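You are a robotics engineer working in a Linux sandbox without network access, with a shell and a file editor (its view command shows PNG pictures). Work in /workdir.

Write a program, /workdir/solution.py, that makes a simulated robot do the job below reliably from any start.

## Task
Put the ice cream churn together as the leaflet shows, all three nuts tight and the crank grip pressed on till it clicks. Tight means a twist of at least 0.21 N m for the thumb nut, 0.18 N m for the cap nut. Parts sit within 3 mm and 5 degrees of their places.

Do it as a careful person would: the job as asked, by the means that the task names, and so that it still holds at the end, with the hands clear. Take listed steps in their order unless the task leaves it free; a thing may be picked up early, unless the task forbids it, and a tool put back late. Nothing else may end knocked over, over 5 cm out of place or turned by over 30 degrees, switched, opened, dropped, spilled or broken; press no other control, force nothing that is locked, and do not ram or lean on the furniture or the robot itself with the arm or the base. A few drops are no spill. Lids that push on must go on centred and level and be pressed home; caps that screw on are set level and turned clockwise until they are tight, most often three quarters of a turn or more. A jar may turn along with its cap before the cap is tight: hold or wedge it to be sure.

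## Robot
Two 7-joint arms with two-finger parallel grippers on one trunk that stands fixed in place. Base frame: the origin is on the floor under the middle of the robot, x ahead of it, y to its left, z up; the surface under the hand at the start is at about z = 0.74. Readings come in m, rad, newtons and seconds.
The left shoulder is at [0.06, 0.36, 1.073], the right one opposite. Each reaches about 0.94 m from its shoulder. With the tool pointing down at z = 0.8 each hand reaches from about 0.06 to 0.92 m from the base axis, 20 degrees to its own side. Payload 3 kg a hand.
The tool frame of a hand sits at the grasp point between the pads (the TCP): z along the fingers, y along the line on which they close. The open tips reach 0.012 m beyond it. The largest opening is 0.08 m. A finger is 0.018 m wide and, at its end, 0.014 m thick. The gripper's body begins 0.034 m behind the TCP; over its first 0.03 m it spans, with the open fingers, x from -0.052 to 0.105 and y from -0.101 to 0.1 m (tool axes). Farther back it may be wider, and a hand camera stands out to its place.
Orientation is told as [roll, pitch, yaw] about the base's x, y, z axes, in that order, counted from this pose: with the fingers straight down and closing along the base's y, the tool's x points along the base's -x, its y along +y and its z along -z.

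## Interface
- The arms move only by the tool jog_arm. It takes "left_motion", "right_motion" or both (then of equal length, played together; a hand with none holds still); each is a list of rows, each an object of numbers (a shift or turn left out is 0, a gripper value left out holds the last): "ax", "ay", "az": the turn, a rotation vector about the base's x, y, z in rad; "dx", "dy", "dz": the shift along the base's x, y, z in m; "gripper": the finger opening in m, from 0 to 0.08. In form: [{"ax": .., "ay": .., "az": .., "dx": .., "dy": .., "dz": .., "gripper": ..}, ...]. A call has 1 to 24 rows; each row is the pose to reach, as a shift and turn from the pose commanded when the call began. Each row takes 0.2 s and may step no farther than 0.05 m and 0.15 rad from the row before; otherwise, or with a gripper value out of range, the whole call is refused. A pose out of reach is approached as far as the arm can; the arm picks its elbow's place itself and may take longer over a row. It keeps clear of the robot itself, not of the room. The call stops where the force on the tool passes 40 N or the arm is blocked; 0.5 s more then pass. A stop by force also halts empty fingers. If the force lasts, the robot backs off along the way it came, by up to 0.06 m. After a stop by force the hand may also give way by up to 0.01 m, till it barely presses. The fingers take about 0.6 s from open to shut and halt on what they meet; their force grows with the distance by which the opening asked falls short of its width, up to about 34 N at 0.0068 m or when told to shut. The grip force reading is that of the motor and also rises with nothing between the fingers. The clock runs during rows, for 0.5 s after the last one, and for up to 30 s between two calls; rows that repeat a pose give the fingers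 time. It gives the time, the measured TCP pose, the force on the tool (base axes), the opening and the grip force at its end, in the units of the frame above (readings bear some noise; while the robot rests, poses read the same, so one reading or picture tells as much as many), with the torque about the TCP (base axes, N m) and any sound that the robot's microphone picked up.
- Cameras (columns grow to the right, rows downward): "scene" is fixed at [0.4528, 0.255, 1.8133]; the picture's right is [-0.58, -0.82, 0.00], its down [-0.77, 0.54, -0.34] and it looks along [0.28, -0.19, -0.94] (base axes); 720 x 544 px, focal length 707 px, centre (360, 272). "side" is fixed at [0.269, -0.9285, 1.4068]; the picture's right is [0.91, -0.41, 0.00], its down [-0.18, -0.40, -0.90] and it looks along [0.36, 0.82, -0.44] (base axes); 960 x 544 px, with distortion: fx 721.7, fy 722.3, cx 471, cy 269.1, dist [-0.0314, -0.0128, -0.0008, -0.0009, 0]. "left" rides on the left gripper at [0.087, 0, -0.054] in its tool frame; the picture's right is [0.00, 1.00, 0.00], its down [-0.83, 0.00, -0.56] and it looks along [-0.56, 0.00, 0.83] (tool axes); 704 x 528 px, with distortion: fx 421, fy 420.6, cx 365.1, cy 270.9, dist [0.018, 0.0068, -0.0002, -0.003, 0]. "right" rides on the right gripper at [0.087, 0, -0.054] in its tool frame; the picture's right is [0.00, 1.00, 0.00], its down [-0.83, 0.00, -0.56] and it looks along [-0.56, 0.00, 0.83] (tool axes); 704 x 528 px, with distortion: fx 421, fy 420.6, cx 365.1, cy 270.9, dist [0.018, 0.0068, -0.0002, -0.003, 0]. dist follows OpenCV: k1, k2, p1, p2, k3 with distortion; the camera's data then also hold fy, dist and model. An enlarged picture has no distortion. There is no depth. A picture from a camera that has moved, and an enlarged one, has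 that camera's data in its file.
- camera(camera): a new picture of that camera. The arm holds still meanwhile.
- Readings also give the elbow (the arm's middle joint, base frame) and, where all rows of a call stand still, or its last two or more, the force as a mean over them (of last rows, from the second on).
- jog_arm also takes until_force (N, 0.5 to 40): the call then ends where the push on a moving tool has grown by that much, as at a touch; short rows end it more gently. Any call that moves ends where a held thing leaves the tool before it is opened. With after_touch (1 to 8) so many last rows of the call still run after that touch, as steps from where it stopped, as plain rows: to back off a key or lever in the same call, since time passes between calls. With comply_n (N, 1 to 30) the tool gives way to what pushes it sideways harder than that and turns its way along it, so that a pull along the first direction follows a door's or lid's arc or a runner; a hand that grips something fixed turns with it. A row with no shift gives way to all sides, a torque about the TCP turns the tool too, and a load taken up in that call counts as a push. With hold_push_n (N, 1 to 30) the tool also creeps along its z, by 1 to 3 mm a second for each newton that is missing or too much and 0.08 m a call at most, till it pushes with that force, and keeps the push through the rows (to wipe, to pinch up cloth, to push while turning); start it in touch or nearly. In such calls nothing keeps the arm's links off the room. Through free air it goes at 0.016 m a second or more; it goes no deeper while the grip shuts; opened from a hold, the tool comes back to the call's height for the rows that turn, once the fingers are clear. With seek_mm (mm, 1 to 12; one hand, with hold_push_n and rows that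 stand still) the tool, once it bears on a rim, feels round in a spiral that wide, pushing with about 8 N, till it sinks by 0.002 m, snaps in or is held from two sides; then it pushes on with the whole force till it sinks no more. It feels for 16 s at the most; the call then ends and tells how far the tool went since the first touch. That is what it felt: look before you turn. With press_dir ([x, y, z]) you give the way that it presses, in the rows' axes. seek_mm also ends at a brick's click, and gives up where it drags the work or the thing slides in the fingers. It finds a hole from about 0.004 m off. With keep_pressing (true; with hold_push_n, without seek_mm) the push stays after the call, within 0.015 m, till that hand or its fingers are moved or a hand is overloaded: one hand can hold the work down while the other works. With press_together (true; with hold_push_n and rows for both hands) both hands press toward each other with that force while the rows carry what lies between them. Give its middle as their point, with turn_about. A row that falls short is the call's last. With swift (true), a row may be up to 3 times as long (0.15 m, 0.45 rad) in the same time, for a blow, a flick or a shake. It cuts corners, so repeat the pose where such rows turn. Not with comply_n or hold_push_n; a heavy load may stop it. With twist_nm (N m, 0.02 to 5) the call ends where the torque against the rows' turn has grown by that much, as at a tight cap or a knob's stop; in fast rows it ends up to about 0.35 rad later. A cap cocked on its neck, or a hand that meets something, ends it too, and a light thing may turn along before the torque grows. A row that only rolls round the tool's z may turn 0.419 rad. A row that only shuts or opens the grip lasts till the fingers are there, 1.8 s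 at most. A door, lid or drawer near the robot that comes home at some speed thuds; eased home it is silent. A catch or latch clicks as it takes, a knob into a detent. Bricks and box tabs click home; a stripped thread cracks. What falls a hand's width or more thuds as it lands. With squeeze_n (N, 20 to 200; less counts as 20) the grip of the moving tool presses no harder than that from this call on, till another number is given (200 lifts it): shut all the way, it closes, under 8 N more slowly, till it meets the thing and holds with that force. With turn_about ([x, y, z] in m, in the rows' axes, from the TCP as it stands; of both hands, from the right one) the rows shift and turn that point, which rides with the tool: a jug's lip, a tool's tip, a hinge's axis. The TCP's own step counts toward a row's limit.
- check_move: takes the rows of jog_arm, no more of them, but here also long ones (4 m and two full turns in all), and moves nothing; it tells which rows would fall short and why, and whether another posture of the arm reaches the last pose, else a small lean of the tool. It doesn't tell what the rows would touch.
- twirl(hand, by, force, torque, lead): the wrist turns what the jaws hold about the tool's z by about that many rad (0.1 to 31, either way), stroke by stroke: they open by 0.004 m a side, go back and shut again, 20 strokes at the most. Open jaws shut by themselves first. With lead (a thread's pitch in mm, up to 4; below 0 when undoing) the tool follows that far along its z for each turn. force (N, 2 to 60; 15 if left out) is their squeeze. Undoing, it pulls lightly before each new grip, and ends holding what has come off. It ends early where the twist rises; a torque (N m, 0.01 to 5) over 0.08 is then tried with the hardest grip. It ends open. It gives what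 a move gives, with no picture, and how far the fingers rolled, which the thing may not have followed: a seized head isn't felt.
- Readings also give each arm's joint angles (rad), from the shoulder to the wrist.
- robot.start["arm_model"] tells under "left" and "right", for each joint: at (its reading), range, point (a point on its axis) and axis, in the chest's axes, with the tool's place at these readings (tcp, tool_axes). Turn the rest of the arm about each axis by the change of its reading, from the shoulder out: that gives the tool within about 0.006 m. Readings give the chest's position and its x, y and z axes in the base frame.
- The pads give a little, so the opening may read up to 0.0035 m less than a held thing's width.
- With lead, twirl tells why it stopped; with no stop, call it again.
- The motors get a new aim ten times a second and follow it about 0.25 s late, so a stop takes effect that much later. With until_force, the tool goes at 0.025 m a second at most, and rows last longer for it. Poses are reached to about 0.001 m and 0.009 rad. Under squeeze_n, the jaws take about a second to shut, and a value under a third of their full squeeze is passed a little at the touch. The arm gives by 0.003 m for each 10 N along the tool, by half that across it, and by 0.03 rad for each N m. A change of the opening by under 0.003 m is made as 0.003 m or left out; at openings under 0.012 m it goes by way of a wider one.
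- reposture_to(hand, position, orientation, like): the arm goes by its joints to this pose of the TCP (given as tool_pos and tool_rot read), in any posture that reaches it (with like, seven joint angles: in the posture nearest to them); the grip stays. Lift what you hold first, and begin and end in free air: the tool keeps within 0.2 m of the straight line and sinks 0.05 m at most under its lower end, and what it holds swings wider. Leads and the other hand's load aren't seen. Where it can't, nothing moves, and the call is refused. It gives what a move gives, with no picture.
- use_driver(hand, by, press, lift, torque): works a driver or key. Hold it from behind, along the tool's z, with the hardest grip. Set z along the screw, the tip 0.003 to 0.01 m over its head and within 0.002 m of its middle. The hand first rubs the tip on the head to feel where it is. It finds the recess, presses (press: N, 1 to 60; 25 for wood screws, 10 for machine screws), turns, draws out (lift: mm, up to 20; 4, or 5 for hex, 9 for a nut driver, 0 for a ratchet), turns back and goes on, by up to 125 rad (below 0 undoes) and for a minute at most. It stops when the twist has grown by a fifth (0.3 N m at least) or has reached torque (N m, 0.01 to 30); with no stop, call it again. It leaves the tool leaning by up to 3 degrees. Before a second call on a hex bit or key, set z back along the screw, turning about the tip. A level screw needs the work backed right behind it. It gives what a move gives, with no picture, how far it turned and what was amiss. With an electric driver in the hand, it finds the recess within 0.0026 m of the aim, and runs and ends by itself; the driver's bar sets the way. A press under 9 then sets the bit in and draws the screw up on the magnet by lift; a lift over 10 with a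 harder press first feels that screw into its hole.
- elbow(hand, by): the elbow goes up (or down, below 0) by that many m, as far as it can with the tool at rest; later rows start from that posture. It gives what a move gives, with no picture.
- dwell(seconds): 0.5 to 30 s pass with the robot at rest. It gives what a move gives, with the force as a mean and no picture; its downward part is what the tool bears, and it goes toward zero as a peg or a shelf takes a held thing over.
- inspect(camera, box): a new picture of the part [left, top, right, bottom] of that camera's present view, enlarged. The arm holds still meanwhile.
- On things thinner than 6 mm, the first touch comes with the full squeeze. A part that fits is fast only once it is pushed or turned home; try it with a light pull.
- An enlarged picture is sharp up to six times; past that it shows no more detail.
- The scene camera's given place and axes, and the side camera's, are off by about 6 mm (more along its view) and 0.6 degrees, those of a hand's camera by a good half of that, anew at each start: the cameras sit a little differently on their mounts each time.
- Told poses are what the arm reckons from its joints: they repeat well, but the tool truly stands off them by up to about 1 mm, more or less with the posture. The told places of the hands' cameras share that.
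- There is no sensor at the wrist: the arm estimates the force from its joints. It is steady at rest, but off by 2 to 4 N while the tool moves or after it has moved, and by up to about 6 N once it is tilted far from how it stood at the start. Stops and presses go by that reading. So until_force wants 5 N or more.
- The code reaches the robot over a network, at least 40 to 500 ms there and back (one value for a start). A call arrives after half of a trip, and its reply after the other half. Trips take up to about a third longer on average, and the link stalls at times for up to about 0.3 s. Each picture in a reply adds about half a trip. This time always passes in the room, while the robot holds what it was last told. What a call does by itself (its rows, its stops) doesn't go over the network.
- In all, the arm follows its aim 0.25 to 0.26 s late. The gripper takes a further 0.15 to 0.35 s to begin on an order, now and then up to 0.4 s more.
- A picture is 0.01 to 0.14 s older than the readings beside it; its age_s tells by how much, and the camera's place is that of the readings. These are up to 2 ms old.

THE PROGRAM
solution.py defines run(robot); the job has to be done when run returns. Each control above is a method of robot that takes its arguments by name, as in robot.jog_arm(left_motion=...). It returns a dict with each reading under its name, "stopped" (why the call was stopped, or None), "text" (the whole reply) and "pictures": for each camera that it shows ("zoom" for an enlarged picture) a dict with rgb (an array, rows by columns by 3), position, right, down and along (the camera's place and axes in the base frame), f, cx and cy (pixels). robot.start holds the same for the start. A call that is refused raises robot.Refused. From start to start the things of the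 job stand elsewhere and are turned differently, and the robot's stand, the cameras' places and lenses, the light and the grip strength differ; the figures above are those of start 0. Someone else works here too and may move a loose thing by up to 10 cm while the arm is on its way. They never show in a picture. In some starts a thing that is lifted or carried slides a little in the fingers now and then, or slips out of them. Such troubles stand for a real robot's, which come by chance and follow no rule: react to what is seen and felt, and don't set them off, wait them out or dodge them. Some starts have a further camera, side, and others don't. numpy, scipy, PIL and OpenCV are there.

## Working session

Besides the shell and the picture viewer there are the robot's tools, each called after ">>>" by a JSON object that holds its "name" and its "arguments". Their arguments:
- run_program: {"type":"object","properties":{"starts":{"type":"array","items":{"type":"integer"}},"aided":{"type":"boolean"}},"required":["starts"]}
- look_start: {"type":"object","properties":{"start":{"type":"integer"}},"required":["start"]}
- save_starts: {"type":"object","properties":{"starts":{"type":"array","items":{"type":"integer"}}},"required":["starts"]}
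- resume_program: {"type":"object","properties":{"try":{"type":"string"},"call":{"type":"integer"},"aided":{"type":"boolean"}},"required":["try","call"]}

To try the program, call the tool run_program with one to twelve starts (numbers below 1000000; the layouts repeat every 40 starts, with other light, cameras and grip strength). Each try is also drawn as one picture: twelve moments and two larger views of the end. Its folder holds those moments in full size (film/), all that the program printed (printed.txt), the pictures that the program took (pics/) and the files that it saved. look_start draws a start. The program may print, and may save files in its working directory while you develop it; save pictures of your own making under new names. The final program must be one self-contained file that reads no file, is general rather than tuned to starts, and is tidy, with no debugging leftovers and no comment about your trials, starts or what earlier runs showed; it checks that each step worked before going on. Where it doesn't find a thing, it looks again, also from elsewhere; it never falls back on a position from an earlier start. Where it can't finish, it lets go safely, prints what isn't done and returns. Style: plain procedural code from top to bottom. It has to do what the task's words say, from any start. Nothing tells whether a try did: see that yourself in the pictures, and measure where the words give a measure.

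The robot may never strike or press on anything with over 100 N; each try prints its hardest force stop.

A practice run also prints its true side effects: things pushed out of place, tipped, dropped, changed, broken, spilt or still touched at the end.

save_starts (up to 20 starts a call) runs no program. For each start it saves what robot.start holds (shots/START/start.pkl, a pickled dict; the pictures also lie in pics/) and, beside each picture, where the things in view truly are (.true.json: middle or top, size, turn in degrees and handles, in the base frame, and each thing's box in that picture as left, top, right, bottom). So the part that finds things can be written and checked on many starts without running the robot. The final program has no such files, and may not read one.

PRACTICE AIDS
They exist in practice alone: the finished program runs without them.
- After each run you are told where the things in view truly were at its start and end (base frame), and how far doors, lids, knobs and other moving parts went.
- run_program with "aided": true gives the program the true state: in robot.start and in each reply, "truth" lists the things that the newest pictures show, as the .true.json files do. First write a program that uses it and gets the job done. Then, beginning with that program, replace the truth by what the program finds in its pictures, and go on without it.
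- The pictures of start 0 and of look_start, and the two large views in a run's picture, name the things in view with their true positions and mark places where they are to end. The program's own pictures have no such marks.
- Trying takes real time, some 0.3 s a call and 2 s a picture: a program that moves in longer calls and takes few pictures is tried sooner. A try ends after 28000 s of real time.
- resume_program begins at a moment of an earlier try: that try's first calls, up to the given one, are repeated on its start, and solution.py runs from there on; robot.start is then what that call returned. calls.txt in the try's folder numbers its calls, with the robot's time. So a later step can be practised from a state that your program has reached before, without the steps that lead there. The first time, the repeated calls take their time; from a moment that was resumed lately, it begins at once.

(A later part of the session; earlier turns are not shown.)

```bash
cd /workdir; cat src/80_steps.py src/90_run.py; cat dev/rec.py
```

```text
# ---------------------------------------------------------------- the steps of the leaflet

ANY_TURN = np.radians(np.arange(0, 360, 15))
EITHER_WAY = (0, np.pi)
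FORK_START = (0.56, -0.1, 1.03)
CRANK_AT_FORK = FORK_HEADING + np.pi + 0.03
FORK_GAP = 0.034
SQUARE_PLAY = 0.13


def seats_at(x, height, turns):
    return [upright(x, 0, height, turn) for turn in turns]


def on_axis(height):
    """Where the dasher's shaft passes this height above the table."""
    return apply(things["dasher"], (0, 0, TABLE + height - things["dasher"][2, 3]))


def centred(pose, point):
    return shifted(pose, *(point[:2] - pose[:2, 3]))


def assume_home(name, point, height):
    things[name] = upright(*point[:2], TABLE + height, yaw_of(things[name]))


def confirm(name, height=HOVER):
    """Looks whether a part that has been let go sits where it is taken to be, and counts it to the churn if so."""
    rise("left", height)
    pose, score = locate(name, things[name], look_at("left", name), 0.004, 0.55 if "nut" in name else 0.1)
    note("confirm", name, score, pose, off=pose[:3, 3] - things[name][:3, 3])  #D
    if score < 0.3 or norm(pose[:3, 3] - things[name][:3, 3]) > 0.0035:
        raise RuntimeError("the %s does not sit in its place" % name)
    things[name] = pose
    state["seated"].append(name)


def find_parts():
    if not survey(list(LOOKS)):
        raise RuntimeError("not to be seen: " + ", ".join(name for name in LOOKS if name not in things))
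    state["back"] = max([state["back"]] + [footprint(name, things[name], 16)[:, 0].max() + 0.02 for name in LOOKS])


def seat_canister():
    seats = seats_at(0, 0.014, ANY_TURN)
    if fetch("canister", seats):
        slide_on(hold_over("canister", seats, 0.105), 0.014)
        release("left")
    assume_home("canister", things["tub"][:3, 3], 0.014)
    confirm("canister")


def seat_dasher():
    seats = seats_at(0, 0.018, EITHER_WAY)
    if fetch("dasher", seats):
        slide_on(centred(hold_over("dasher", seats, 0.115), things["canister"][:3, 3]), 0.012, PROBES[:7])
        release("left")
        rise("left")
        assume_home("dasher", things["canister"][:3, 3], 0.018)
    if not measure_shaft("left", 0.09):
        raise RuntimeError("the dasher does not stand in the canister")
    state["seated"].append("dasher")


def seat_lid():
    seats = seats_at(0, 0.1075, ANY_TURN)
    if fetch("lid", seats):
        place = centred(hold_over("lid", seats, 0.08), things["canister"][:3, 3])
        measure_shaft("left", 0.03)
        slide_on(centred(shifted(place, dz=0.028), on_axis(0.16)), 0.0145)
        target = place @ inv(state["held"]["left"][1])
        settle("left", shifted(target, dz=0.012))
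        lower("left", shifted(target, dz=-0.004), 0.0012, 12)
        release("left")
    for name, height in (("lid", 0.1075), ("dasher", 0.018)):
        assume_home(name, things["canister"][:3, 3], height)
    home = touch_top("lid", 0.025, 0.02)
    lowest = min(press(force) for force in (15, 22, 29))
    rise("left", 0.025)
    grip("left", 0.05)
    if lowest > home + 0.0015:
        raise RuntimeError("the lid does not go home")
    confirm("lid")


def seat_bridge():
    seats = seats_at(0, 0.136, EITHER_WAY)
    if fetch("bridge", seats):
        turns = [upright(0, 0, 0, turn) for turn in (0.012, -0.012)]
        slide_on(hold_over("bridge", seats, 0.052), 0.026, PROBES[:7] + turns)
        release("left")
    assume_home("bridge", things["tub"][:3, 3], 0.136)
    confirm("bridge")


def wind_wrist(goal, extra):
    """Turns the open jaws round a nut, by whole faces and this much more, until the wrist stands near the goal."""
    turns = np.arange(-5, 6) * np.pi / 3
    turn = turns[abs(wrist_turn("left", tool("left")) + turns - goal).argmin()]
    move("left", tool("left") @ frame(turn=(0, 0, -turn - extra)))


def twist():
    """Turns the nut between the jaws on in small steps; gives the twist that it bore, read as it is let go."""
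    wind_wrist(1.0, 0.08)
    jog("left", [{"az": -0.04}, {"az": -0.08}, {"az": -0.08}])
    free, opening = reading("left", "wrist_torque")[2], reading("left", "opening")
    jog("left", [{"gripper": 0.0}], squeeze_n=200)
    for _ in range(30):
        jog("left", [{"az": -0.04}] * 2)
        if reading("left", "wrist_torque")[2] - free > 0.33:
            break
    borne = reading("left", "wrist_torque")[2]
    grip("left", opening)
    note("twist", free, borne, reading("left", "wrist_torque")[2], steps=_ + 1)  #D
    return min(borne - free, borne - reading("left", "wrist_torque")[2] + 0.03)


def straddle(name):
    """Sets the open jaws round a nut that sits on its thread."""
    target = hand_pose(*apply(things[name], (0, 0, 0.017)), wrap(yaw_of(things[name]), np.pi / 3))
    travel("left", shifted(target, dz=0.04), 0.044)
    lower("left", target)


def screw_down(name, height):
    """Runs the nut between the jaws down its thread to this height, and tightens it."""
    state["held"].pop("left", None)
    lowest = TABLE + height + 0.015
    for _ in range(9):
        if tool("left")[2, 3] < lowest:
            rise("left", lowest - tool("left")[2, 3])
        reply = send("twirl", hand="left", by=25, force=15, torque=0.3, lead=1)
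        note("twirl", name, tool("left")[:3, 3], reply["stopped"])  #D
        if reply["stopped"] and twist() > 0.27:
            things[name] = upright(*tool("left")[:2, 3], TABLE + height, yaw_and_lean(tool("left"))[0])
            return
    raise RuntimeError("the %s does not come tight" % name)


def seat_thumb_nut(name, x):
    seats = seats_at(x, 0.148, ANY_TURN)
    if fetch(name, seats):
        place = hold_over(name, seats, 0.034)
        stud = things["tub"] @ upright(x, 0, 0)
        picture = seen_past(look("left", apply(stud, STUD["cloud"])), "tub")
        pose, score = fit(STUD, stud, picture, (0.003, 0.003, 0, 0, 0, 0), 0.0005)
        note("stud", name, score, pose[:3, 3], off=pose[:3, 3] - stud[:3, 3])  #D
        slide_on(centred(shifted(place, dz=0.006), (pose if score > 0.4 else stud)[:3, 3]), 0.008)
    else:
        straddle(name)
    screw_down(name, 0.148)
    confirm(name)


def swing(hand, centre, angle):
    """Takes a hand round the upright axis through this point."""
    angles = np.linspace(0, angle, int(abs(angle) / 0.04) + 2)[1:]
    follow(hand, [turned_about(centre, part) @ tool(hand) for part in angles])


def measure_crank():
    """Measures which way the crank points; it may droop until the cap nut is tight."""
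    droop = 0.2 * ("cap nut" not in state["seated"])
    spread = (0.001, 0.001, 0.001, 0.15 * droop, 0.5 * droop, 0.1)
    picture = seen_past(look_at("left", "crank"), "crank", "dasher")
    pose, score = fit(SHAPES["crank"], things["crank"], picture, (0.001, 0.001, 0, 0, droop, 0.25), spread=spread)
    if score < 0.5:
        picture = seen_past(look("left"), "crank", "dasher", "grip")
        guesses = [upright(*on_axis(0.1495), turn) for turn in np.radians(np.arange(0, 360, 24))]
        fits = [fit(SHAPES["crank"], guess, picture, (0.002, 0.002, 0, 0, droop, 0.25), spread=spread) for guess in guesses]
        pose, score = best_fit(fits + [(pose, score + 0.05)])
    note("crank", "crank", score, pose)  #D
    if score < 0.4:
        raise RuntimeError("the crank is not to be seen on the shaft")
    set_crank(pose)


def set_crank(pose):
    things["crank"] = pose
    if state["clicked"]:
        things["grip"] = pose @ upright(PIN_X, 0, 0.0105)


def look_over_crank():
    travel("left", hand_pose(*apply(things["crank"], (PIN_X, 0, 0.1)), FORK_HEADING), 0.044)
    measure_crank()


def turn_crank(yaw, tolerance):
    """Turns the crank by its pin, or by the grip on that, until it points this way."""
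    height = 0.0475 if state["clicked"] else 0.03
    for _ in range(6):
        look_over_crank()
        angle = wrap(yaw - yaw_of(things["crank"]))
        note("turn", np.degrees(angle))  #D
        if abs(angle) < tolerance:
            return
        angle = np.clip(angle, -1.2, 1.2)
        target = hand_pose(*apply(things["crank"], (PIN_X, 0, height)), wrap(yaw_of(things["crank"]) + angle / 2, np.pi) - angle / 2)
        travel("left", shifted(target, dz=0.04))
        if lower("left", target) > 0.003:
            raise RuntimeError("the fingers met something on their way to the crank")
        grip("left", 0)
        swing("left", things["crank"][:3, 3], angle)
        grip("left", 0.044)
        rise("left")
        set_crank(upright(*things["crank"][:3, 3], yaw_of(things["crank"]) + angle))
    raise RuntimeError("the crank does not stay as it is turned")


def seat_crank():
    seats = seats_at(0, 0.1495, [-np.pi / 2])
    if fetch("crank", seats):
        place = hold_over("crank", seats, 0.042)
        measure_shaft("left", 0.025)
        place = centred(place, on_axis(0.16)) @ upright(0, 0, 0, wrap(yaw_of(things["dasher"]) - yaw_of(place), np.pi / 2))
        slide_on(place, 0.0095, [upright(0, 0, 0, turn) for turn in (0, 0.12, -0.12, 0.24, -0.24)] + PROBES[1:7])
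        crank = tool("left") @ state["held"]["left"][1]
        rise("left", 0.001)
        swing("left", crank[:3, 3], wrap(CRANK_AT_FORK - yaw_of(crank)))
        release("left")
        rise("left")
    measure_crank()
    if not on_seat("crank", seats[0]) or things["crank"][2, 3] > TABLE + 0.154:
        raise RuntimeError("the crank does not sit on the square of the shaft")
    state["seated"].append("crank")


def straight(hand, target, step=0.04, **options):
    """Moves the tool along a line, turning it the shortest way."""
    start = tool(hand)
    shift, turn = target[:3, 3] - start[:3, 3], turn_of(target @ inv(start))
    count = int(max(norm(shift) / step, norm(turn) / 0.12)) + 1
    shares = (np.arange(count) + 1) / count
    return follow(hand, [shifted(frame(start[:3, 3], turn * share) @ frame(turn=turn_of(start)), *shift * share)
                         for share in shares], **options)


def fork_crank():
    """Sets the fingers of the right hand on either side of the crank, so that it cannot turn along with the nut."""
    park("right")
    travel("right", hand_pose(0.54, -0.26, 1.03), 0.048)
    send("reposture_to", hand="right", position=FORK_START, orientation=[0, -np.pi / 2 - 0.03, FORK_HEADING],
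         like=[1.45, 1.15, -0.9, 1.55, -2.3, 0.65, -2.9])
    state["forked"] = True
    churn = centred(things["tub"], on_axis(0.16))
    straight("right", fork_pose(churn, 0.15))
    straight("right", fork_pose(churn, 0.11), 0.02)
    for _ in range(3):
        straight("right", fork_pose(churn, 0.06), 0.003, until_force=8)
    if norm(tool("right")[:3, 3] - fork_pose(churn, 0.06)[:3, 3]) > 0.004:
        raise RuntimeError("the right hand cannot get at the crank")
    grip("right", FORK_GAP)


def unfork():
    if state["forked"]:
        grip("right", 0.048)
        if tool("right")[2, 3] < 0.95:
            straight("right", backed(tool("right"), 0.09), 0.015)
        straight("right", shifted(tool("right"), *(FORK_START - tool("right")[:3, 3])))
        send("reposture_to", hand="right", position=[0.54, -0.3, 1.03], orientation=[0, 0, 0], like=[0.1, 0, 0, 2.2, 0, 0.9, 0.1])
        state["forked"] = False


def centre_crank():
    """Sets the crank to the middle of its play on the square, to whose end the cap nut has dragged the dasher.

    Eased, the nut drags the dasher to the other end; pressed into its socket, the dasher stays while the nut runs home.
    """
    opening = reading("left", "opening")
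    grip("right", 0)
    wind_wrist(-0.7, 0.06)
    grip("left", 0)
    jog("left", [{"az": 0.1 * (index + 1)} for index in range(20)])
    swing("right", things["cap nut"][:3, 3], SQUARE_PLAY)
    jog("left", [{"az": -0.12 * max(index - 9, 0)} for index in range(24)], hold_push_n=29)
    jog("left", [{"az": 0.0}] * 12, hold_push_n=1)
    grip("left", opening)
    grip("right", FORK_GAP)


def seat_cap_nut():
    seats = seats_at(0, 0.161, ANY_TURN)
    if "left" not in state["held"]:
        turn_crank(CRANK_AT_FORK, 0.14)
    if fetch("cap nut", seats):
        place = hold_over("cap nut", seats, 0.03)
        measure_shaft("left", 0.025)
        slide_on(centred(shifted(place, dz=0.006), on_axis(0.17)), 0.004)
    else:
        straddle("cap nut")
    fork_crank()
    screw_down("cap nut", 0.161)
    centre_crank()
    screw_down("cap nut", 0.161)
    unfork()
    things["crank"] = upright(*things["cap nut"][:2, 3], TABLE + 0.1495, CRANK_AT_FORK)
    confirm("cap nut")


def press_grip():
    if "left" not in state["held"]:
        turn_crank(yaw_of(things["tub"]) - np.pi / 2, 0.6)
    pin = inv(things["tub"]) @ things["crank"] @ upright(PIN_X, 0, 0)
    seats = [upright(*pin[:2, 3], 0.16, turn) for turn in ANY_TURN]
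    if fetch("grip", seats):
        place = hold_over("grip", seats, 0.046)
        measure_crank()
        state["heard"] = ""
        slide_on(centred(shifted(place, dz=0.002), apply(things["crank"], (PIN_X, 0, 0.03))), 0.0245)
        release("left")
    assume_home("grip", things["grip"][:3, 3], 0.16)
    touch_top("grip", 0.046, 0)
    for force in (14, 21, 28, 34):
        if "snap" not in state["heard"]:
            press(force)
    state["clicked"] = "snap" in state["heard"]
    rise("left", 0.025)
    grip("left", 0.044)


def seat_grip():
    if not state["clicked"]:
        press_grip()
    if not state["clicked"]:
        raise RuntimeError("the grip does not click home")
    look_over_crank()
    confirm("grip", 0.001)


def square_crank():
    """Sets the crank square to the bridge, toward the robot."""
    measure_churn()
    turn_crank(yaw_of(things["tub"]) - np.pi / 2, 0.025)


STEPS = [
    ("find the parts", None, find_parts),
    ("place the tub", None, place_tub),
    ("seat the canister", "canister", seat_canister),
    ("seat the dasher", "dasher", seat_dasher),
    ("press on the lid", "lid", seat_lid),
    ("lay on the bridge", "bridge", seat_bridge),
    ("tighten the first thumb nut", "first nut", lambda: seat_thumb_nut("first nut", STUD_X)),
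    ("tighten the second thumb nut", "second nut", lambda: seat_thumb_nut("second nut", -STUD_X)),
    ("put on the crank", "crank", seat_crank),
    ("tighten the cap nut", "cap nut", seat_cap_nut),
    ("press on the grip", "grip", seat_grip),
    ("set the crank square", None, square_crank),
]
MOST_SETBACKS = 6


def recover(name):
    """Frees the hands after a setback. The part in work stays in the left hand for one more try, or is searched anew."""
    unfork()
    state["failed poses"] += [state["aim"]] if state["aim"] is not None else []
    state.update({"aim": None, "empty spots": []})
    for hand in SIGN:
        unlock_elbow(hand)
        if hand not in state["held"]:
            if tool(hand)[2, 3] < 0.99:
                grip(hand, max(reading(hand, "opening"), 0.044))
                rise(hand)
        elif hand == "right" or state["held"][hand][0] != name or state["setbacks"] % 2 == 0:
            put_down(hand, state["spot"])
    if name and "left" not in state["held"]:
        things.pop(name, None)


def run(robot):
    state.update({"robot": robot, "readings": robot.start, "mount": {hand: MOUNT for hand in SIGN}, "back": 0.9,
                  "held": {}, "seated": [], "forked": False, "clicked": False, "heard": "",
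                  "setbacks": 0, "aim": None, "failed poses": [], "empty spots": []})
    steps = list(STEPS)
    while steps and state["setbacks"] < MOST_SETBACKS:
        title, name, step = steps[0]
        note("== " + title)  #D
        try:
            if state["setbacks"]:
                recover(name)
            step()
            steps.pop(0)
            state.update({"setbacks": 0, "failed poses": [], "empty spots": []})
        except Exception as setback:
            print("Setback while trying to %s: %s" % (title, setback))
            on_setback(setback)  #D
            state["setbacks"] += 1
    for _ in range(2):
        try:
            if steps:
                recover(None)
            park("left")
            park("right")
            break
        except Exception as setback:
            print("Setback while clearing the hands: %s" % setback)
    print("Not done: " + "; ".join(title for title, _, _ in steps) if steps else "The churn is put together.")

# ---- dev recorder
import pickle as _pk, traceback as _tb
LOG=[]
_send=send
def send(control, **a):
    r=_send(control, **a)
    if r.get('pictures') and control in ('inspect','camera'):
        h=a['camera']; rd=state['readings']
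        LOG.append(dict(tag=state.get('tag'),hand=h,truth=r.get('truth'),opening=rd.get(h+'_opening'),mount=state.get('mount',{}).get(h),
                        things={k:v.copy() for k,v in things.items()},held=dict(state.get('held',{})),time=rd['time'],call=state.get('calls',0)+1))
    state['calls']=state.get('calls',0)+1
    if r.get('stopped') and 'as much as was asked' not in r['stopped']: print('  [stop]',state['calls'],r['stopped'])
    for l in r['text'].split('\n'):
        if 'out of reach' in l or 'heard' in l: print('  [text]',state['calls'],l[:160])
    return r
NAMES={'churn tub':'tub','churn canister':'canister','dasher':'dasher','canister lid':'lid','churn bridge':'bridge','churn crank':'crank','thumb nut':'thumb nut','cap nut':'cap nut','crank grip':'grip','dasher stand':'stand'}
def true_pose(t):
    T=upright(t['centre'][0],t['centre'][1],t['foot_top_z'][0],np.radians(t['yaw']))
    if NAMES[t['name']] in ('thumb nut','cap nut'): return T@upright(0,0,0,np.radians(30))
    return T@frame((-.026,0,0)) if NAMES[t['name']]=='crank' else T
def true_things(truth):
    out={}
    for t in truth:
        n=NAMES.get(t['name'])
        if n=='thumb nut': n='second nut' if 'first nut' in out else 'first nut'
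        if n: out[n]=true_pose(t)
    return out
def _f(v):
    if isinstance(v,np.ndarray) and v.shape==(4,4): return '[%.1f %.1f %.1f y%.1f t%.1f]'%(*v[:3,3]*1000,np.degrees(yaw_of(v)),np.degrees(np.arccos(min(1,abs(v[2,2])))))
    if isinstance(v,np.ndarray): return '('+' '.join('%.1f'%(x*1000) for x in v)+')'
    if isinstance(v,(float,np.floating)): return '%.4f'%v if abs(v)<.1 else '%.2f'%v
    return str(v)
def note(*a,**k):
    tr=''
    T=[v for v in a if isinstance(v,np.ndarray) and v.shape==(4,4)]
    if T and LOG and LOG[-1]['truth']:
        key={'first nut':'thumb nut','second nut':'thumb nut'}.get(a[1],a[1])
        c=[true_pose(t) for t in LOG[-1]['truth'] if NAMES.get(t['name'])==key]
        if c:
            c=min(c,key=lambda P:norm(P[:3,3]-T[0][:3,3])); per=np.radians(LOOKS[a[1]][2]) if a[1] in LOOKS else 0
            tr=' ERR'+_f(T[0][:3,3]-c[:3,3])+(' %.1f'%np.degrees(wrap(yaw_of(T[0])-yaw_of(c),per)) if per else '')
    if LOG: LOG[-1].setdefault('notes',[]).append((a,k))
    print('%d t%.0f'%(state.get('calls',0),state['readings']['time']),*map(_f,a),*['%s=%s'%(n,_f(v)) for n,v in k.items()],tr,flush=True)
def dump():
    _pk.dump(LOG,open("log.pkl","wb")); print(" "*1200); print("END",len(state["seated"]),"seated"); print(" "*1200)
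def on_setback(e):
    if not isinstance(e,RuntimeError): _tb.print_exc(file=__import__('sys').stdout)
    if 'slipped' in str(e):
        print('  EVENT',str(e),'left',_f(tool('left')),'right',_f(tool('right')),'tub',_f(things['tub']))
        state['show truth']=str(e).split(' slipped')[0][4:]
_send2=send
def send(control, **a):
    r=_send2(control, **a)
    n=state.get('show truth')
    if n and r.get('truth') and control=='inspect':
        key={'first nut':'thumb nut','second nut':'thumb nut'}.get(n,n)
        for t in r['truth']:
            if NAMES.get(t['name'])==key: print('  EVENT truth',n,t['centre'],'yaw',t['yaw'],'tilt',t['tilt'],t['foot_top_z']); state['show truth']=None
    return r
_run=run
def run(robot):
    try: _run(robot)
    finally: dump()
```

```bash
cd /workdir; grep -v '^ *$' runs/043_start48/printed.txt | head -90
```

```text
0 t52 == find the parts 
2 t55 calibrate left 0.75 
4 t57 find tub 0.67 [769.5 129.1 740.0 y94.2 t0.0] all=0.67  ERR(3.5 -1.9 0.0) 1.2
4 t57 find bridge 0.95 [676.3 -43.3 740.0 y176.4 t0.0] all=0.95  ERR(0.3 -0.3 -0.0) -0.6
4 t57 find canister 0.66 [587.7 444.1 784.9 y32.6 t90.0] all=0.31 0.66 0.58  ERR(-25.3 41.1 62.9)
4 t57 find lid 0.70 [763.1 491.1 740.0 y0.0 t0.0] all=0.70  ERR(1.1 -1.9 -0.0)
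4 t57 find dasher 0.62 [836.0 324.1 744.0 y71.5 t0.0] all=0.62 0.23 0.23 0.20  ERR(2.0 -0.9 -0.0) -0.5
4 t57 find crank 0.80 [884.5 -69.5 740.0 y-95.0 t0.0] all=0.80 0.34 0.32  ERR(-0.8 -0.4 -0.0) -0.0
4 t57 find first nut 0.81 [680.3 -115.6 740.0 y-14.8 t0.0] all=0.81 0.51 0.53  ERR(1.3 -0.6 0.0) -0.8
4 t57 find second nut 0.79 [604.9 -143.5 740.0 y35.6 t0.0] all=0.79 0.51 0.48  ERR(0.9 -0.5 -0.0) -0.4
4 t57 find cap nut 0.77 [822.6 -81.7 740.0 y8.8 t0.0] all=0.77 0.59 0.47  ERR(0.6 -0.7 -0.0) 0.8
4 t57 find grip 0.60 [662.7 -195.5 740.0 y-0.0 t0.0] all=0.60 0.55  ERR(0.7 -1.5 -0.0)
7 t93 calibrate right 0.68 
10 t98 close bridge 0.81 [674.9 -42.5 740.0 y176.4 t0.0] off=(-1.3 0.8 -0.0) all=0.81 0.81  ERR(-1.1 0.5 -0.0) -0.6
10 t98   near crank 0.69 [882.5 -69.0 740.0 y-95.3 t0.0]  ERR(-2.8 0.1 -0.0) -0.3
10 t98   near first nut 0.78 [679.3 -113.7 740.0 y-14.6 t0.0]  ERR(0.3 1.3 0.0) -0.6
10 t98   near cap nut 0.67 [821.2 -80.9 740.0 y8.6 t0.0]  ERR(-0.8 0.1 -0.0) 0.6
14 t105 close canister 0.82 [641.2 361.1 784.9 y-147.4 t90.0] off=(53.5 -83.0 -0.0) all=0.59 0.51 0.81 0.82 0.82 0.53  ERR(28.2 -41.9 62.9)
14 t105   near lid 0.72 [762.5 491.8 740.0 y0.0 t0.0]  ERR(0.5 -1.2 -0.0)
14 t105   near dasher 0.72 [836.2 323.4 744.0 y72.6 t0.0]  ERR(2.2 -1.6 -0.0) 0.6
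17 t111 close lid 0.78 [761.9 492.4 740.0 y0.0 t0.0] off=(-0.6 0.6 -0.0) all=0.78 0.78  ERR(-0.1 -0.6 -0.0)
20 t115 close dasher 0.73 [835.0 324.4 744.0 y72.4 t0.0] off=(-1.2 1.0 0.0) all=0.73 0.73  ERR(1.0 -0.6 -0.0) 0.4
20 t115   near lid 0.73 [762.7 491.4 740.0 y0.0 t0.0]  ERR(0.7 -1.6 -0.0)
24 t125 close crank 0.80 [883.5 -68.6 740.0 y-95.1 t0.0] off=(1.0 0.4 -0.0) all=0.80 0.80 0.56 0.34  ERR(-1.8 0.5 -0.0) -0.1
24 t125   near cap nut 0.69 [821.7 -80.9 740.0 y8.4 t0.0]  ERR(-0.3 0.1 -0.0) 0.4
27 t131 close first nut 0.87 [679.3 -114.0 740.0 y-14.2 t0.0] off=(-0.0 -0.3 0.0) all=0.87 0.87 0.63  ERR(0.3 1.0 0.0) -0.2
27 t131   near bridge 0.76 [674.5 -43.0 740.0 y176.2 t0.0]  ERR(-1.5 -0.0 -0.0) -0.8
27 t131   near crank 0.66 [881.7 -69.2 740.0 y-95.2 t0.0]  ERR(-3.5 -0.1 -0.0) -0.2
27 t131   near second nut 0.73 [604.4 -142.1 740.0 y35.5 t0.0]  ERR(0.4 0.9 0.0) -0.5
27 t131   near cap nut 0.63 [820.7 -80.8 740.0 y8.4 t0.0]  ERR(-1.3 0.2 -0.0) 0.4
27 t131   near grip 0.85 [662.0 -194.2 740.0 y0.0 t0.0]  ERR(0.0 -0.2 -0.0)
30 t136 close second nut 0.86 [604.1 -142.2 740.0 y34.1 t0.0] off=(-0.3 -0.1 -0.0) all=0.86 0.86 0.50 0.60 0.43  ERR(0.1 0.8 0.0) -1.9
30 t136   near bridge 0.74 [675.5 -43.6 740.0 y176.3 t0.0]  ERR(-0.5 -0.6 -0.0) -0.7
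30 t136   near crank 0.66 [881.0 -69.5 740.0 y-95.7 t0.0]  ERR(-4.2 -0.4 -0.0) -0.7
30 t136   near first nut 0.64 [678.3 -114.7 740.0 y-14.2 t0.0]  ERR(-0.7 0.3 0.0) -0.2
30 t136   near cap nut 0.62 [820.4 -81.9 740.0 y8.1 t0.0]  ERR(-1.6 -0.9 -0.0) 0.1
30 t136   near grip 0.82 [662.0 -194.2 740.0 y0.0 t0.0]  ERR(0.0 -0.2 -0.0)
33 t141 close cap nut 0.84 [822.0 -80.6 740.0 y8.0 t0.0] off=(1.6 1.3 0.0) all=0.84 0.84  ERR(-0.0 0.4 -0.0) -0.0
33 t141   near crank 0.66 [882.9 -68.4 740.0 y-95.0 t0.0]  ERR(-2.4 0.7 -0.0) -0.0
36 t146 close grip 0.87 [661.8 -193.9 740.0 y-0.0 t0.0] off=(-0.2 0.3 0.0) all=0.87 0.87 0.46 0.38  ERR(-0.2 0.1 -0.0)
36 t146   near bridge 0.77 [674.3 -43.6 740.0 y176.2 t0.0]  ERR(-1.7 -0.6 -0.0) -0.8
36 t146   near crank 0.63 [881.6 -69.8 740.0 y-95.4 t0.0]  ERR(-3.7 -0.7 -0.0) -0.4
36 t146   near first nut 0.76 [679.0 -114.7 740.0 y-13.9 t0.0]  ERR(-0.0 0.3 0.0) 0.1
36 t146   near second nut 0.75 [604.2 -142.2 740.0 y35.2 t0.0]  ERR(0.2 0.8 0.0) -0.8
36 t146   near cap nut 0.55 [820.5 -82.1 740.0 y9.0 t0.0]  ERR(-1.5 -1.1 -0.0) 1.0
36 t146 == seat the canister 
40 t155 close tub 0.60 [766.7 130.3 740.0 y-86.9 t0.0] off=(-2.8 1.2 0.0) all=0.60  ERR(0.7 -0.7 0.0) 0.1
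40 t155   near dasher 0.70 [834.9 323.7 744.0 y72.4 t0.0]  ERR(0.9 -1.3 -0.0) 0.4
40 t155   near crank 0.81 [884.7 -68.7 740.0 y-95.2 t0.0]  ERR(-0.6 0.4 -0.0) -0.2
40 t155   near cap nut 0.86 [822.8 -81.0 740.0 y7.2 t0.0]  ERR(0.8 0.0 -0.0) -0.8
40 t155 plan move canister inf None None 
40 t155 plan move canister inf None None 
40 t155 plan move canister inf None None 
40 t155 plan move canister inf None None 
55 t194 close canister 0.55 [597.0 451.9 784.9 y16.1 t90.0] off=(-30.6 96.9 -0.0) all=0.54 0.54 0.54 0.55 0.54 0.54  ERR(-14.0 48.9 61.9)
55 t194   near lid 0.73 [762.2 491.5 740.0 y0.0 t0.0]  ERR(0.2 -1.5 -0.0)
55 t194   near dasher 0.72 [835.8 323.3 744.0 y72.4 t0.0]  ERR(1.8 -1.7 -0.0) 0.4
55 t194 plan move canister 0.63 left [660.0 460.0 740.0 y16.1 t0.0]  ERR(49.0 57.0 17.0)
59 t206 close canister 0.71 [596.7 451.5 784.9 y-163.9 t90.0] off=(-0.2 -0.3 0.0) all=0.71 0.71 0.62 0.61 0.61 0.71  ERR(-14.3 48.5 61.9)
63 t216 pick canister 0.0000 [596.7 451.5 784.9 y-163.9 t90.0] hand=left cost=0.15 lean=0.93 x=0.0437  ERR(-14.3 48.5 61.9)
Setback while trying to seat the canister: the fingers did not get hold of the canister
65 t219 == seat the canister 
70 t228 find canister 0.55 [606.6 475.7 784.9 y8.1 t90.0] all=0.32 0.55 0.51  ERR(-6.4 48.7 62.9)
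73 t236 close canister 0.56 [620.1 377.1 784.9 y-172.1 t90.0] off=(13.6 -98.6 -0.0) all=0.56 0.48 0.48 0.56 0.54 0.48  ERR(7.1 -49.9 62.9)
73 t236   near lid 0.68 [762.1 491.8 740.0 y0.0 t0.0]  ERR(0.1 -1.2 -0.0)
73 t236   near dasher 0.70 [835.6 323.5 744.0 y72.3 t0.0]  ERR(1.6 -1.5 -0.0) 0.3
76 t243 close tub 0.60 [766.8 130.3 740.0 y-86.8 t0.0] off=(0.1 0.0 0.0) all=0.60  ERR(0.8 -0.7 0.0) 0.2
76 t243   near dasher 0.72 [835.0 324.0 744.0 y72.5 t0.0]  ERR(1.0 -1.0 -0.0) 0.5
76 t243   near crank 0.80 [884.7 -68.4 740.0 y-95.1 t0.0]  ERR(-0.6 0.7 -0.0) -0.1
76 t243   near cap nut 0.86 [822.9 -80.8 740.0 y7.3 t0.0]  ERR(0.9 0.2 -0.0) -0.7
76 t243 plan move canister 0.87 left [660.0 380.0 740.0 y-172.1 t0.0]  ERR(47.0 -47.0 18.0)
80 t253 close canister 0.86 [619.7 377.5 784.9 y-172.2 t90.0] off=(-0.4 0.4 -0.0) all=0.86 0.68 0.86 0.68 0.86 0.68  ERR(6.7 -49.5 62.9)
84 t263 pick canister 0.0043 [619.7 377.5 784.9 y-172.2 t90.0] hand=left cost=0.25 lean=0.93 x=0.0437  ERR(6.7 -49.5 62.9)
87 t269 held canister 0.27 [657.4 382.5 791.5 y-172.4 t2.3] off=(-1.2 0.4 -1.7) turn=(-15.8 -36.4 11.1)  ERR(1.4 -18.5 23.5)
95 t283 close canister 0.14 [670.9 378.7 740.0 y-171.7 t0.0] off=(10.9 -1.9 0.0) all=0.14  ERR(35.9 -27.3 0.0)
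95 t283 find canister 0.0000 None all=0.00 0.00 0.00 
97 t288 find canister 0.76 [636.4 404.3 740.0 y-0.0 t0.0] all=0.76 0.37 0.35  ERR(1.4 -1.7 -0.0)
100 t296 close canister 0.95 [635.7 406.3 740.0 y-0.0 t0.0] off=(-0.6 1.9 -0.0) all=0.95 0.95  ERR(0.7 0.3 -0.0)
100 t296   near lid 0.68 [762.6 492.0 740.0 y0.0 t0.0]  ERR(0.6 -1.0 -0.0)
100 t296   near dasher 0.69 [836.0 323.8 744.0 y71.6 t0.0]  ERR(2.0 -1.2 -0.0) -0.4
103 t302 close canister 0.77 [635.1 405.5 740.0 y-0.0 t0.0] off=(-0.6 -0.7 -0.0) all=0.77 0.77 0.35 0.27 0.30 0.35  ERR(0.1 -0.5 -0.0)
109 t315 pick canister 0.0039 [635.1 405.5 740.0 y-0.0 t0.0] hand=left cost=-0.35 lean=0.0000 x=0.0000  ERR(0.1 -0.5 -0.0)
  [stop] 111 stopped in row 12 (left hand): the held thing left the tool; the commanded pose is now the measured one
  [text] 111 heard: thud
Setback while trying to seat the canister: the canister slipped out of the fingers
  EVENT the canister slipped out of the fingers left [681.3 236.7 1039.0 y143.3 t0.3] right [470.2 -420.3 1030.0 y179.9 t0.2] tub [766.8 130.3 740.0 y-86.8 t0.0]
111 t320 == seat the canister 
  EVENT truth canister [0.643, 0.41, 0.785] yaw -157.0 tilt 90 [0.734, 0.836]
113 t322 find canister 0.68 [625.0 455.6 784.9 y22.7 t90.0] all=0.32 0.68 0.59  ERR(-18.0 45.6 50.9)
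116 t330 close canister 0.61 [663.3 364.0 784.9 y-157.4 t90.0] off=(38.3 -91.6 -0.0) all=0.60 0.53 0.54 0.61 0.53 0.53  ERR(20.3 -46.0 50.9)
```

```bash
cd /workdir; cat dev/test_close.py dev/ov.py dev/data.py; cat dev/fast.py dev/forced.py dev/resumed.py
```

```text
"""dev/test_close.py part runglob [max]: replays look_closely's choice between rolls on recorded close views"""
import sys; sys.path.insert(0,'/workdir/dev')
from ov import *
part=sys.argv[1]; ims=[];tags=[]; n=0
M.state.update({"setbacks":1,"empty spots":[]})
for run in sorted(glob.glob('/workdir/runs/'+sys.argv[2])):
    try: R=records(run)
    except Exception: continue
    per=0
    for k,r in R.items():
        ns=[a for a,_ in r.get('notes',[]) if a[0]=='close' and a[1].endswith(part)]
        if not ns or k-1 not in R: continue
        name=ns[0][1]; T=ns[0][3]
        key={'first nut':'thumb nut','second nut':'thumb nut'}.get(name,name)
        c=[t for t in r['truth'] if M.NAMES.get(t['name'])==key]
        if not c: continue
        mid=M.middle_of(name,T); t=min(c,key=lambda t:np.linalg.norm(np.array(t['centre'])-mid))
        if t['tilt']<10:
            per+=1
            if per>int(sys.argv[3]): continue
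        W=picture(R[k-1]); P=picture(r)
        fits=[M.find(name,W,roll,mid) for roll in M.likely_rolls(name)]
        res=[M.locate(name,p,P,.012,.15) if s>.3 else (None,0) for p,s in fits]
        pose,score=M.best_fit(res)
        if pose is None: print(run[-11:],k,'none'); continue
        tilt=np.degrees(np.arccos(np.clip(pose[2,2],-1,1)))
        bad=abs(tilt-t['tilt'])>15
        print(run[-11:],k,'truth',t['tilt'],'got %.0f yaw %.0f'%(tilt,np.degrees(M.yaw_of(pose))),' '.join('%.2f'%s for _,s in res),'wide',' '.join('%.2f'%s for _,s in fits),'BAD' if bad else '',flush=True)
        if bad or t['tilt']>10 and len(ims)<14: ims.append(draw(M.seen_past(P,name),[(M.outline(name,pose),pose)])); tags.append('%s:%d'%(run[-11:],k))
if ims: sheet(ims,5,380,tags=tags)
"""dev/ov.py run cols width call...: overlays of the noted poses on the pictures of these calls"""
import sys; sys.path.insert(0,'/workdir/dev')
from ds import *
def picture(r):
    p=pic(r); tool=told(p)@M.inv(M.MOUNT); P=M.prepare(p,tool@r['mount']); P['tool']=tool; P['rec']=r
    P['blockers']=[([M.solid([c]) for c in M.box_corners(M.hand_boxes(r['opening'])[:4])],tool)]
    M.things.clear(); M.things.update(r['things'])
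    for h,(n,G) in r['held'].items():
        if h==r['hand']: M.things[n]=tool@G
    return P
def records(run):
    run=glob.glob('/workdir/runs/'+run+'*')[0] if not run.startswith('/') else run
    return {r['call']:r for r in load(run)}
if __name__=='__main__':
    ims=[];tags=[]
    for a in sys.argv[3:]:
        if 'start' in a: R=records(a); run=a; continue
        r=R[int(a)]; P=picture(r); items=[]; tag=run[4:]+':'+a
        for n,k in r.get('notes',[]):
            T=[v for v in n if isinstance(v,np.ndarray) and v.shape==(4,4)]
            if T and n[0] in ('held','track','close','confirm','crank','shaft','stud'):
                items.append((M.SHAFT if n[0]=='shaft' else M.STUD if n[0]=='stud' else M.SHAPES[n[1]],T[0])); tag+=' %s %s %.2f'%n[:3]; name=n[1]
        if items: P=M.seen_past(P,name,*(['tub'] if 'stud' in tag else []))
        ims.append(draw(P,items)); tags.append(tag)
    sheet(ims,int(sys.argv[1]),int(sys.argv[2]),tags=tags)
import glob, json, pickle, cv2, numpy as np, os
def load(run):
    """records of a run: pictures (in call order) joined with the program's log"""
    fs=[f for f in sorted(glob.glob(run+'/pics/*.png'),key=lambda f:int(os.path.basename(f).split('_')[0])) if '/000_' not in f]
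    log=pickle.load(open(run+'/log.pkl','rb')); out=[]
    for f,l in zip(fs,log):
        l=dict(l); l['file']=f; out.append(l)
    return out
def pic(rec):
    d=json.load(open(rec['file'][:-4]+'.json')); d['rgb']=cv2.imread(rec['file'])[:,:,::-1].copy(); return d
def sheet(ims, cols, w, name='/workdir/pics/m.png', tags=None):
    out=[]; h=max(int(im.shape[0]*w/im.shape[1]) for im in ims)
    for i,im in enumerate(ims):
        s=w/im.shape[1]; im=cv2.resize(im,(w,int(im.shape[0]*s)),interpolation=cv2.INTER_AREA)
        c=np.zeros((h,w,3),np.uint8); c[:im.shape[0]]=im if im.ndim==3 else im[...,None]
        if tags: cv2.putText(c,str(tags[i]),(4,16),0,0.5,(0,255,255),1)
        out.append(c)
    while len(out)%cols: out.append(np.zeros_like(out[0]))
    cv2.imwrite(name,np.vstack([np.hstack(out[i:i+cols]) for i in range(0,len(out),cols)])[:,:,::-1])
def screw_down(name, height):
    if 'left' in state['held']: release("left")
def fork_crank(): pass
_confirm=confirm
def confirm(name,*a):
    if 'nut' in name: rise('left'); state['seated'].append(name)
    else: _confirm(name,*a)
def _only_fetch_grip():
    seats=[upright(0,-.0547,0.16,turn) for turn in ANY_TURN]
    if fetch("grip",seats): hold_over("grip",seats,.046); put_down("left",state["spot"])
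    state["seated"].append("grip")
STEPS[-2:]=[("fetch the grip","grip",_only_fetch_grip)]
# forced drops: each listed part is let fall once, tilted, after it has been lifted
_rise=rise; _todo=None
def rise(hand,height=HOVER):
    global _todo,_rng
    if _todo is None:
        _rng=np.random.default_rng(int(state["robot"].start["pictures"]["left"]["f"]*1000)+SEED)
        _todo={"first nut","second nut","crank","cap nut","grip"}|({"canister"} if _rng.random()<.45 else set())|({"dasher"} if _rng.random()<.6 else set())
    _rise(hand,height)
    name=state["held"].get(hand,[None])[0]
    if name in _todo and height==HOVER:
        _todo.discard(name); p=tool(hand); a=_rng.uniform(-1.8,1.8)+np.pi/2
        up={"canister":0,"dasher":0}.get(name,_rng.uniform(0,.04)); tilt={"canister":.75,"dasher":.2,"cap nut":.8}.get(name,.55)
        T=frame(p[:3,3]+(0,0,up),tilt*np.array([np.cos(a),np.sin(a),0]))@frame(turn=turn_of(p))
        if name=="dasher": T=shifted(T,dx=-.05)
        for k in range(8):
            if clearance(T,hand_boxes(.06),obstacles(name))>.02 and headroom(T,load_boxes(hand)[:-1])>.01: break
            T=shifted(T,dz=.015)
        move(hand,within_reach(hand,T)); grip(hand,.06); send("dwell",seconds=1.5)
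        move(hand,within_reach(hand,hand_pose(*tool(hand)[:2,3],max(tool(hand)[2,3],.95),yaw_and_lean(tool(hand))[0]))); print("  FORCED",name); grip(hand,0)
SEED=0
# go on with the next step after a failure
_STEPS=list(STEPS)
def _guard(title,name,step):
    def f():
        if state["setbacks"]>=4 and name in ORDER[4:]:
            print("  GAVE UP",name); things.pop(name,None)
            for h in list(state["held"]): put_down(h,state["spot"])
            if name=="crank": things["crank"]=upright(0,0,0); raise RuntimeError("no crank")
            return
        step()
    return title,name,f
STEPS[:]=[_guard(*s) for s in _STEPS]

_run3=run
def run(robot):
    robot.start['pictures']={h:robot.camera(camera=h)['pictures'][h] for h in SIGN}
    _run3(robot)
```

```bash
cd /workdir; dev/mk; grep -v '^ *$' runs/043_start48/printed.txt | sed -n 90,130p
```

```text
1856 solution.py
116 t330 close canister 0.61 [663.3 364.0 784.9 y-157.4 t90.0] off=(38.3 -91.6 -0.0) all=0.60 0.53 0.54 0.61 0.53 0.53  ERR(20.3 -46.0 50.9)
116 t330   near lid 0.70 [762.7 491.8 740.0 y0.0 t0.0]  ERR(0.7 -1.2 -0.0)
116 t330   near dasher 0.73 [836.2 323.3 744.0 y72.1 t0.0]  ERR(2.2 -1.7 -0.0) 0.1
119 t338 close tub 0.58 [766.8 130.6 740.0 y-87.0 t0.0] off=(0.0 0.3 0.0) all=0.58  ERR(0.8 -0.4 0.0) -0.0
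119 t338   near dasher 0.72 [834.9 323.5 744.0 y72.4 t0.0]  ERR(0.9 -1.5 -0.0) 0.4
119 t338   near crank 0.79 [884.5 -68.4 740.0 y-95.1 t0.0]  ERR(-0.8 0.7 -0.0) -0.1
119 t338   near cap nut 0.86 [822.7 -80.8 740.0 y6.9 t0.0]  ERR(0.7 0.2 -0.0) -1.1
119 t338 plan move canister inf None None 
119 t338 plan move canister inf None None 
119 t338 plan move canister inf None None 
119 t338 plan move canister inf None None 
134 t377 close canister 0.62 [648.9 360.4 784.9 y-174.5 t90.0] off=(0.0 0.0 0.0) all=0.62 0.55 0.56 0.62 0.56 0.56  ERR(5.9 -49.6 49.9)
134 t377   near lid 0.69 [762.7 491.8 740.0 y0.0 t0.0]  ERR(0.7 -1.2 -0.0)
134 t377   near dasher 0.72 [836.2 323.5 744.0 y72.0 t0.0]  ERR(2.2 -1.5 -0.0) -0.0
134 t377 plan move canister 0.72 left [660.0 360.0 740.0 y-174.5 t0.0]  ERR(17.0 -50.0 5.0)
138 t389 close canister 0.90 [647.8 360.4 784.9 y5.5 t90.0] off=(-1.1 -0.0 -0.0) all=0.90 0.74 0.90 0.74 0.90 0.74  ERR(4.8 -49.6 49.9)
141 t395 close canister 0.91 [648.5 360.9 784.9 y5.7 t90.0] off=(0.7 0.5 -0.0) all=0.91 0.76 0.91 0.76 0.91 0.76  ERR(5.5 -49.1 49.9)
141 t395   near lid 0.69 [761.5 492.7 740.0 y0.0 t0.0]  ERR(-0.5 -0.3 -0.0)
147 t407 pick canister 0.0043 [648.5 360.9 784.9 y5.7 t90.0] hand=left cost=0.15 lean=0.93 x=0.0437  ERR(5.5 -49.1 49.9)
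151 t417 held canister 0.68 [657.7 357.8 789.9 y-174.2 t2.1] off=(-0.5 -0.1 -0.9) turn=(16.5 -27.7 -11.6)  ERR(-0.3 -1.2 1.9)
159 t430 close canister 0.84 [659.3 360.0 740.0 y-174.8 t0.0] off=(-0.9 0.2 -0.0) all=0.84 0.84 0.39 0.44 0.42 0.42  ERR(-0.7 -0.0 -0.0)
165 t442 pick canister 0.0037 [659.3 360.0 740.0 y-174.8 t0.0] hand=left cost=-0.46 lean=0.0000 x=0.0378  ERR(-0.7 -0.0 -0.0)
169 t449 held canister 0.74 [766.7 128.3 859.1 y168.1 t0.9] off=(-0.1 -0.8 -0.3) turn=(6.2 -14.3 0.6)  ERR(0.7 -0.7 0.1)
170 t449 track tub 0.57 [766.2 130.3 740.0 y-87.0 t0.0] off=(-0.6 -0.3 0.0)  ERR(0.2 -0.7 0.0) 0.0
178 t469 slide canister [767.0 130.5 754.2 y167.9 t0.1] short=0.0003 force=(-1.4 0.3 -3.7)  ERR(1.0 1.5 -104.8)
181 t472 confirm canister 0.88 [766.5 131.1 754.0 y167.9 t0.0] off=(-0.4 0.5 -0.0)  ERR(-0.5 0.1 -0.0)
The churn is put together.
END 1 seated
```

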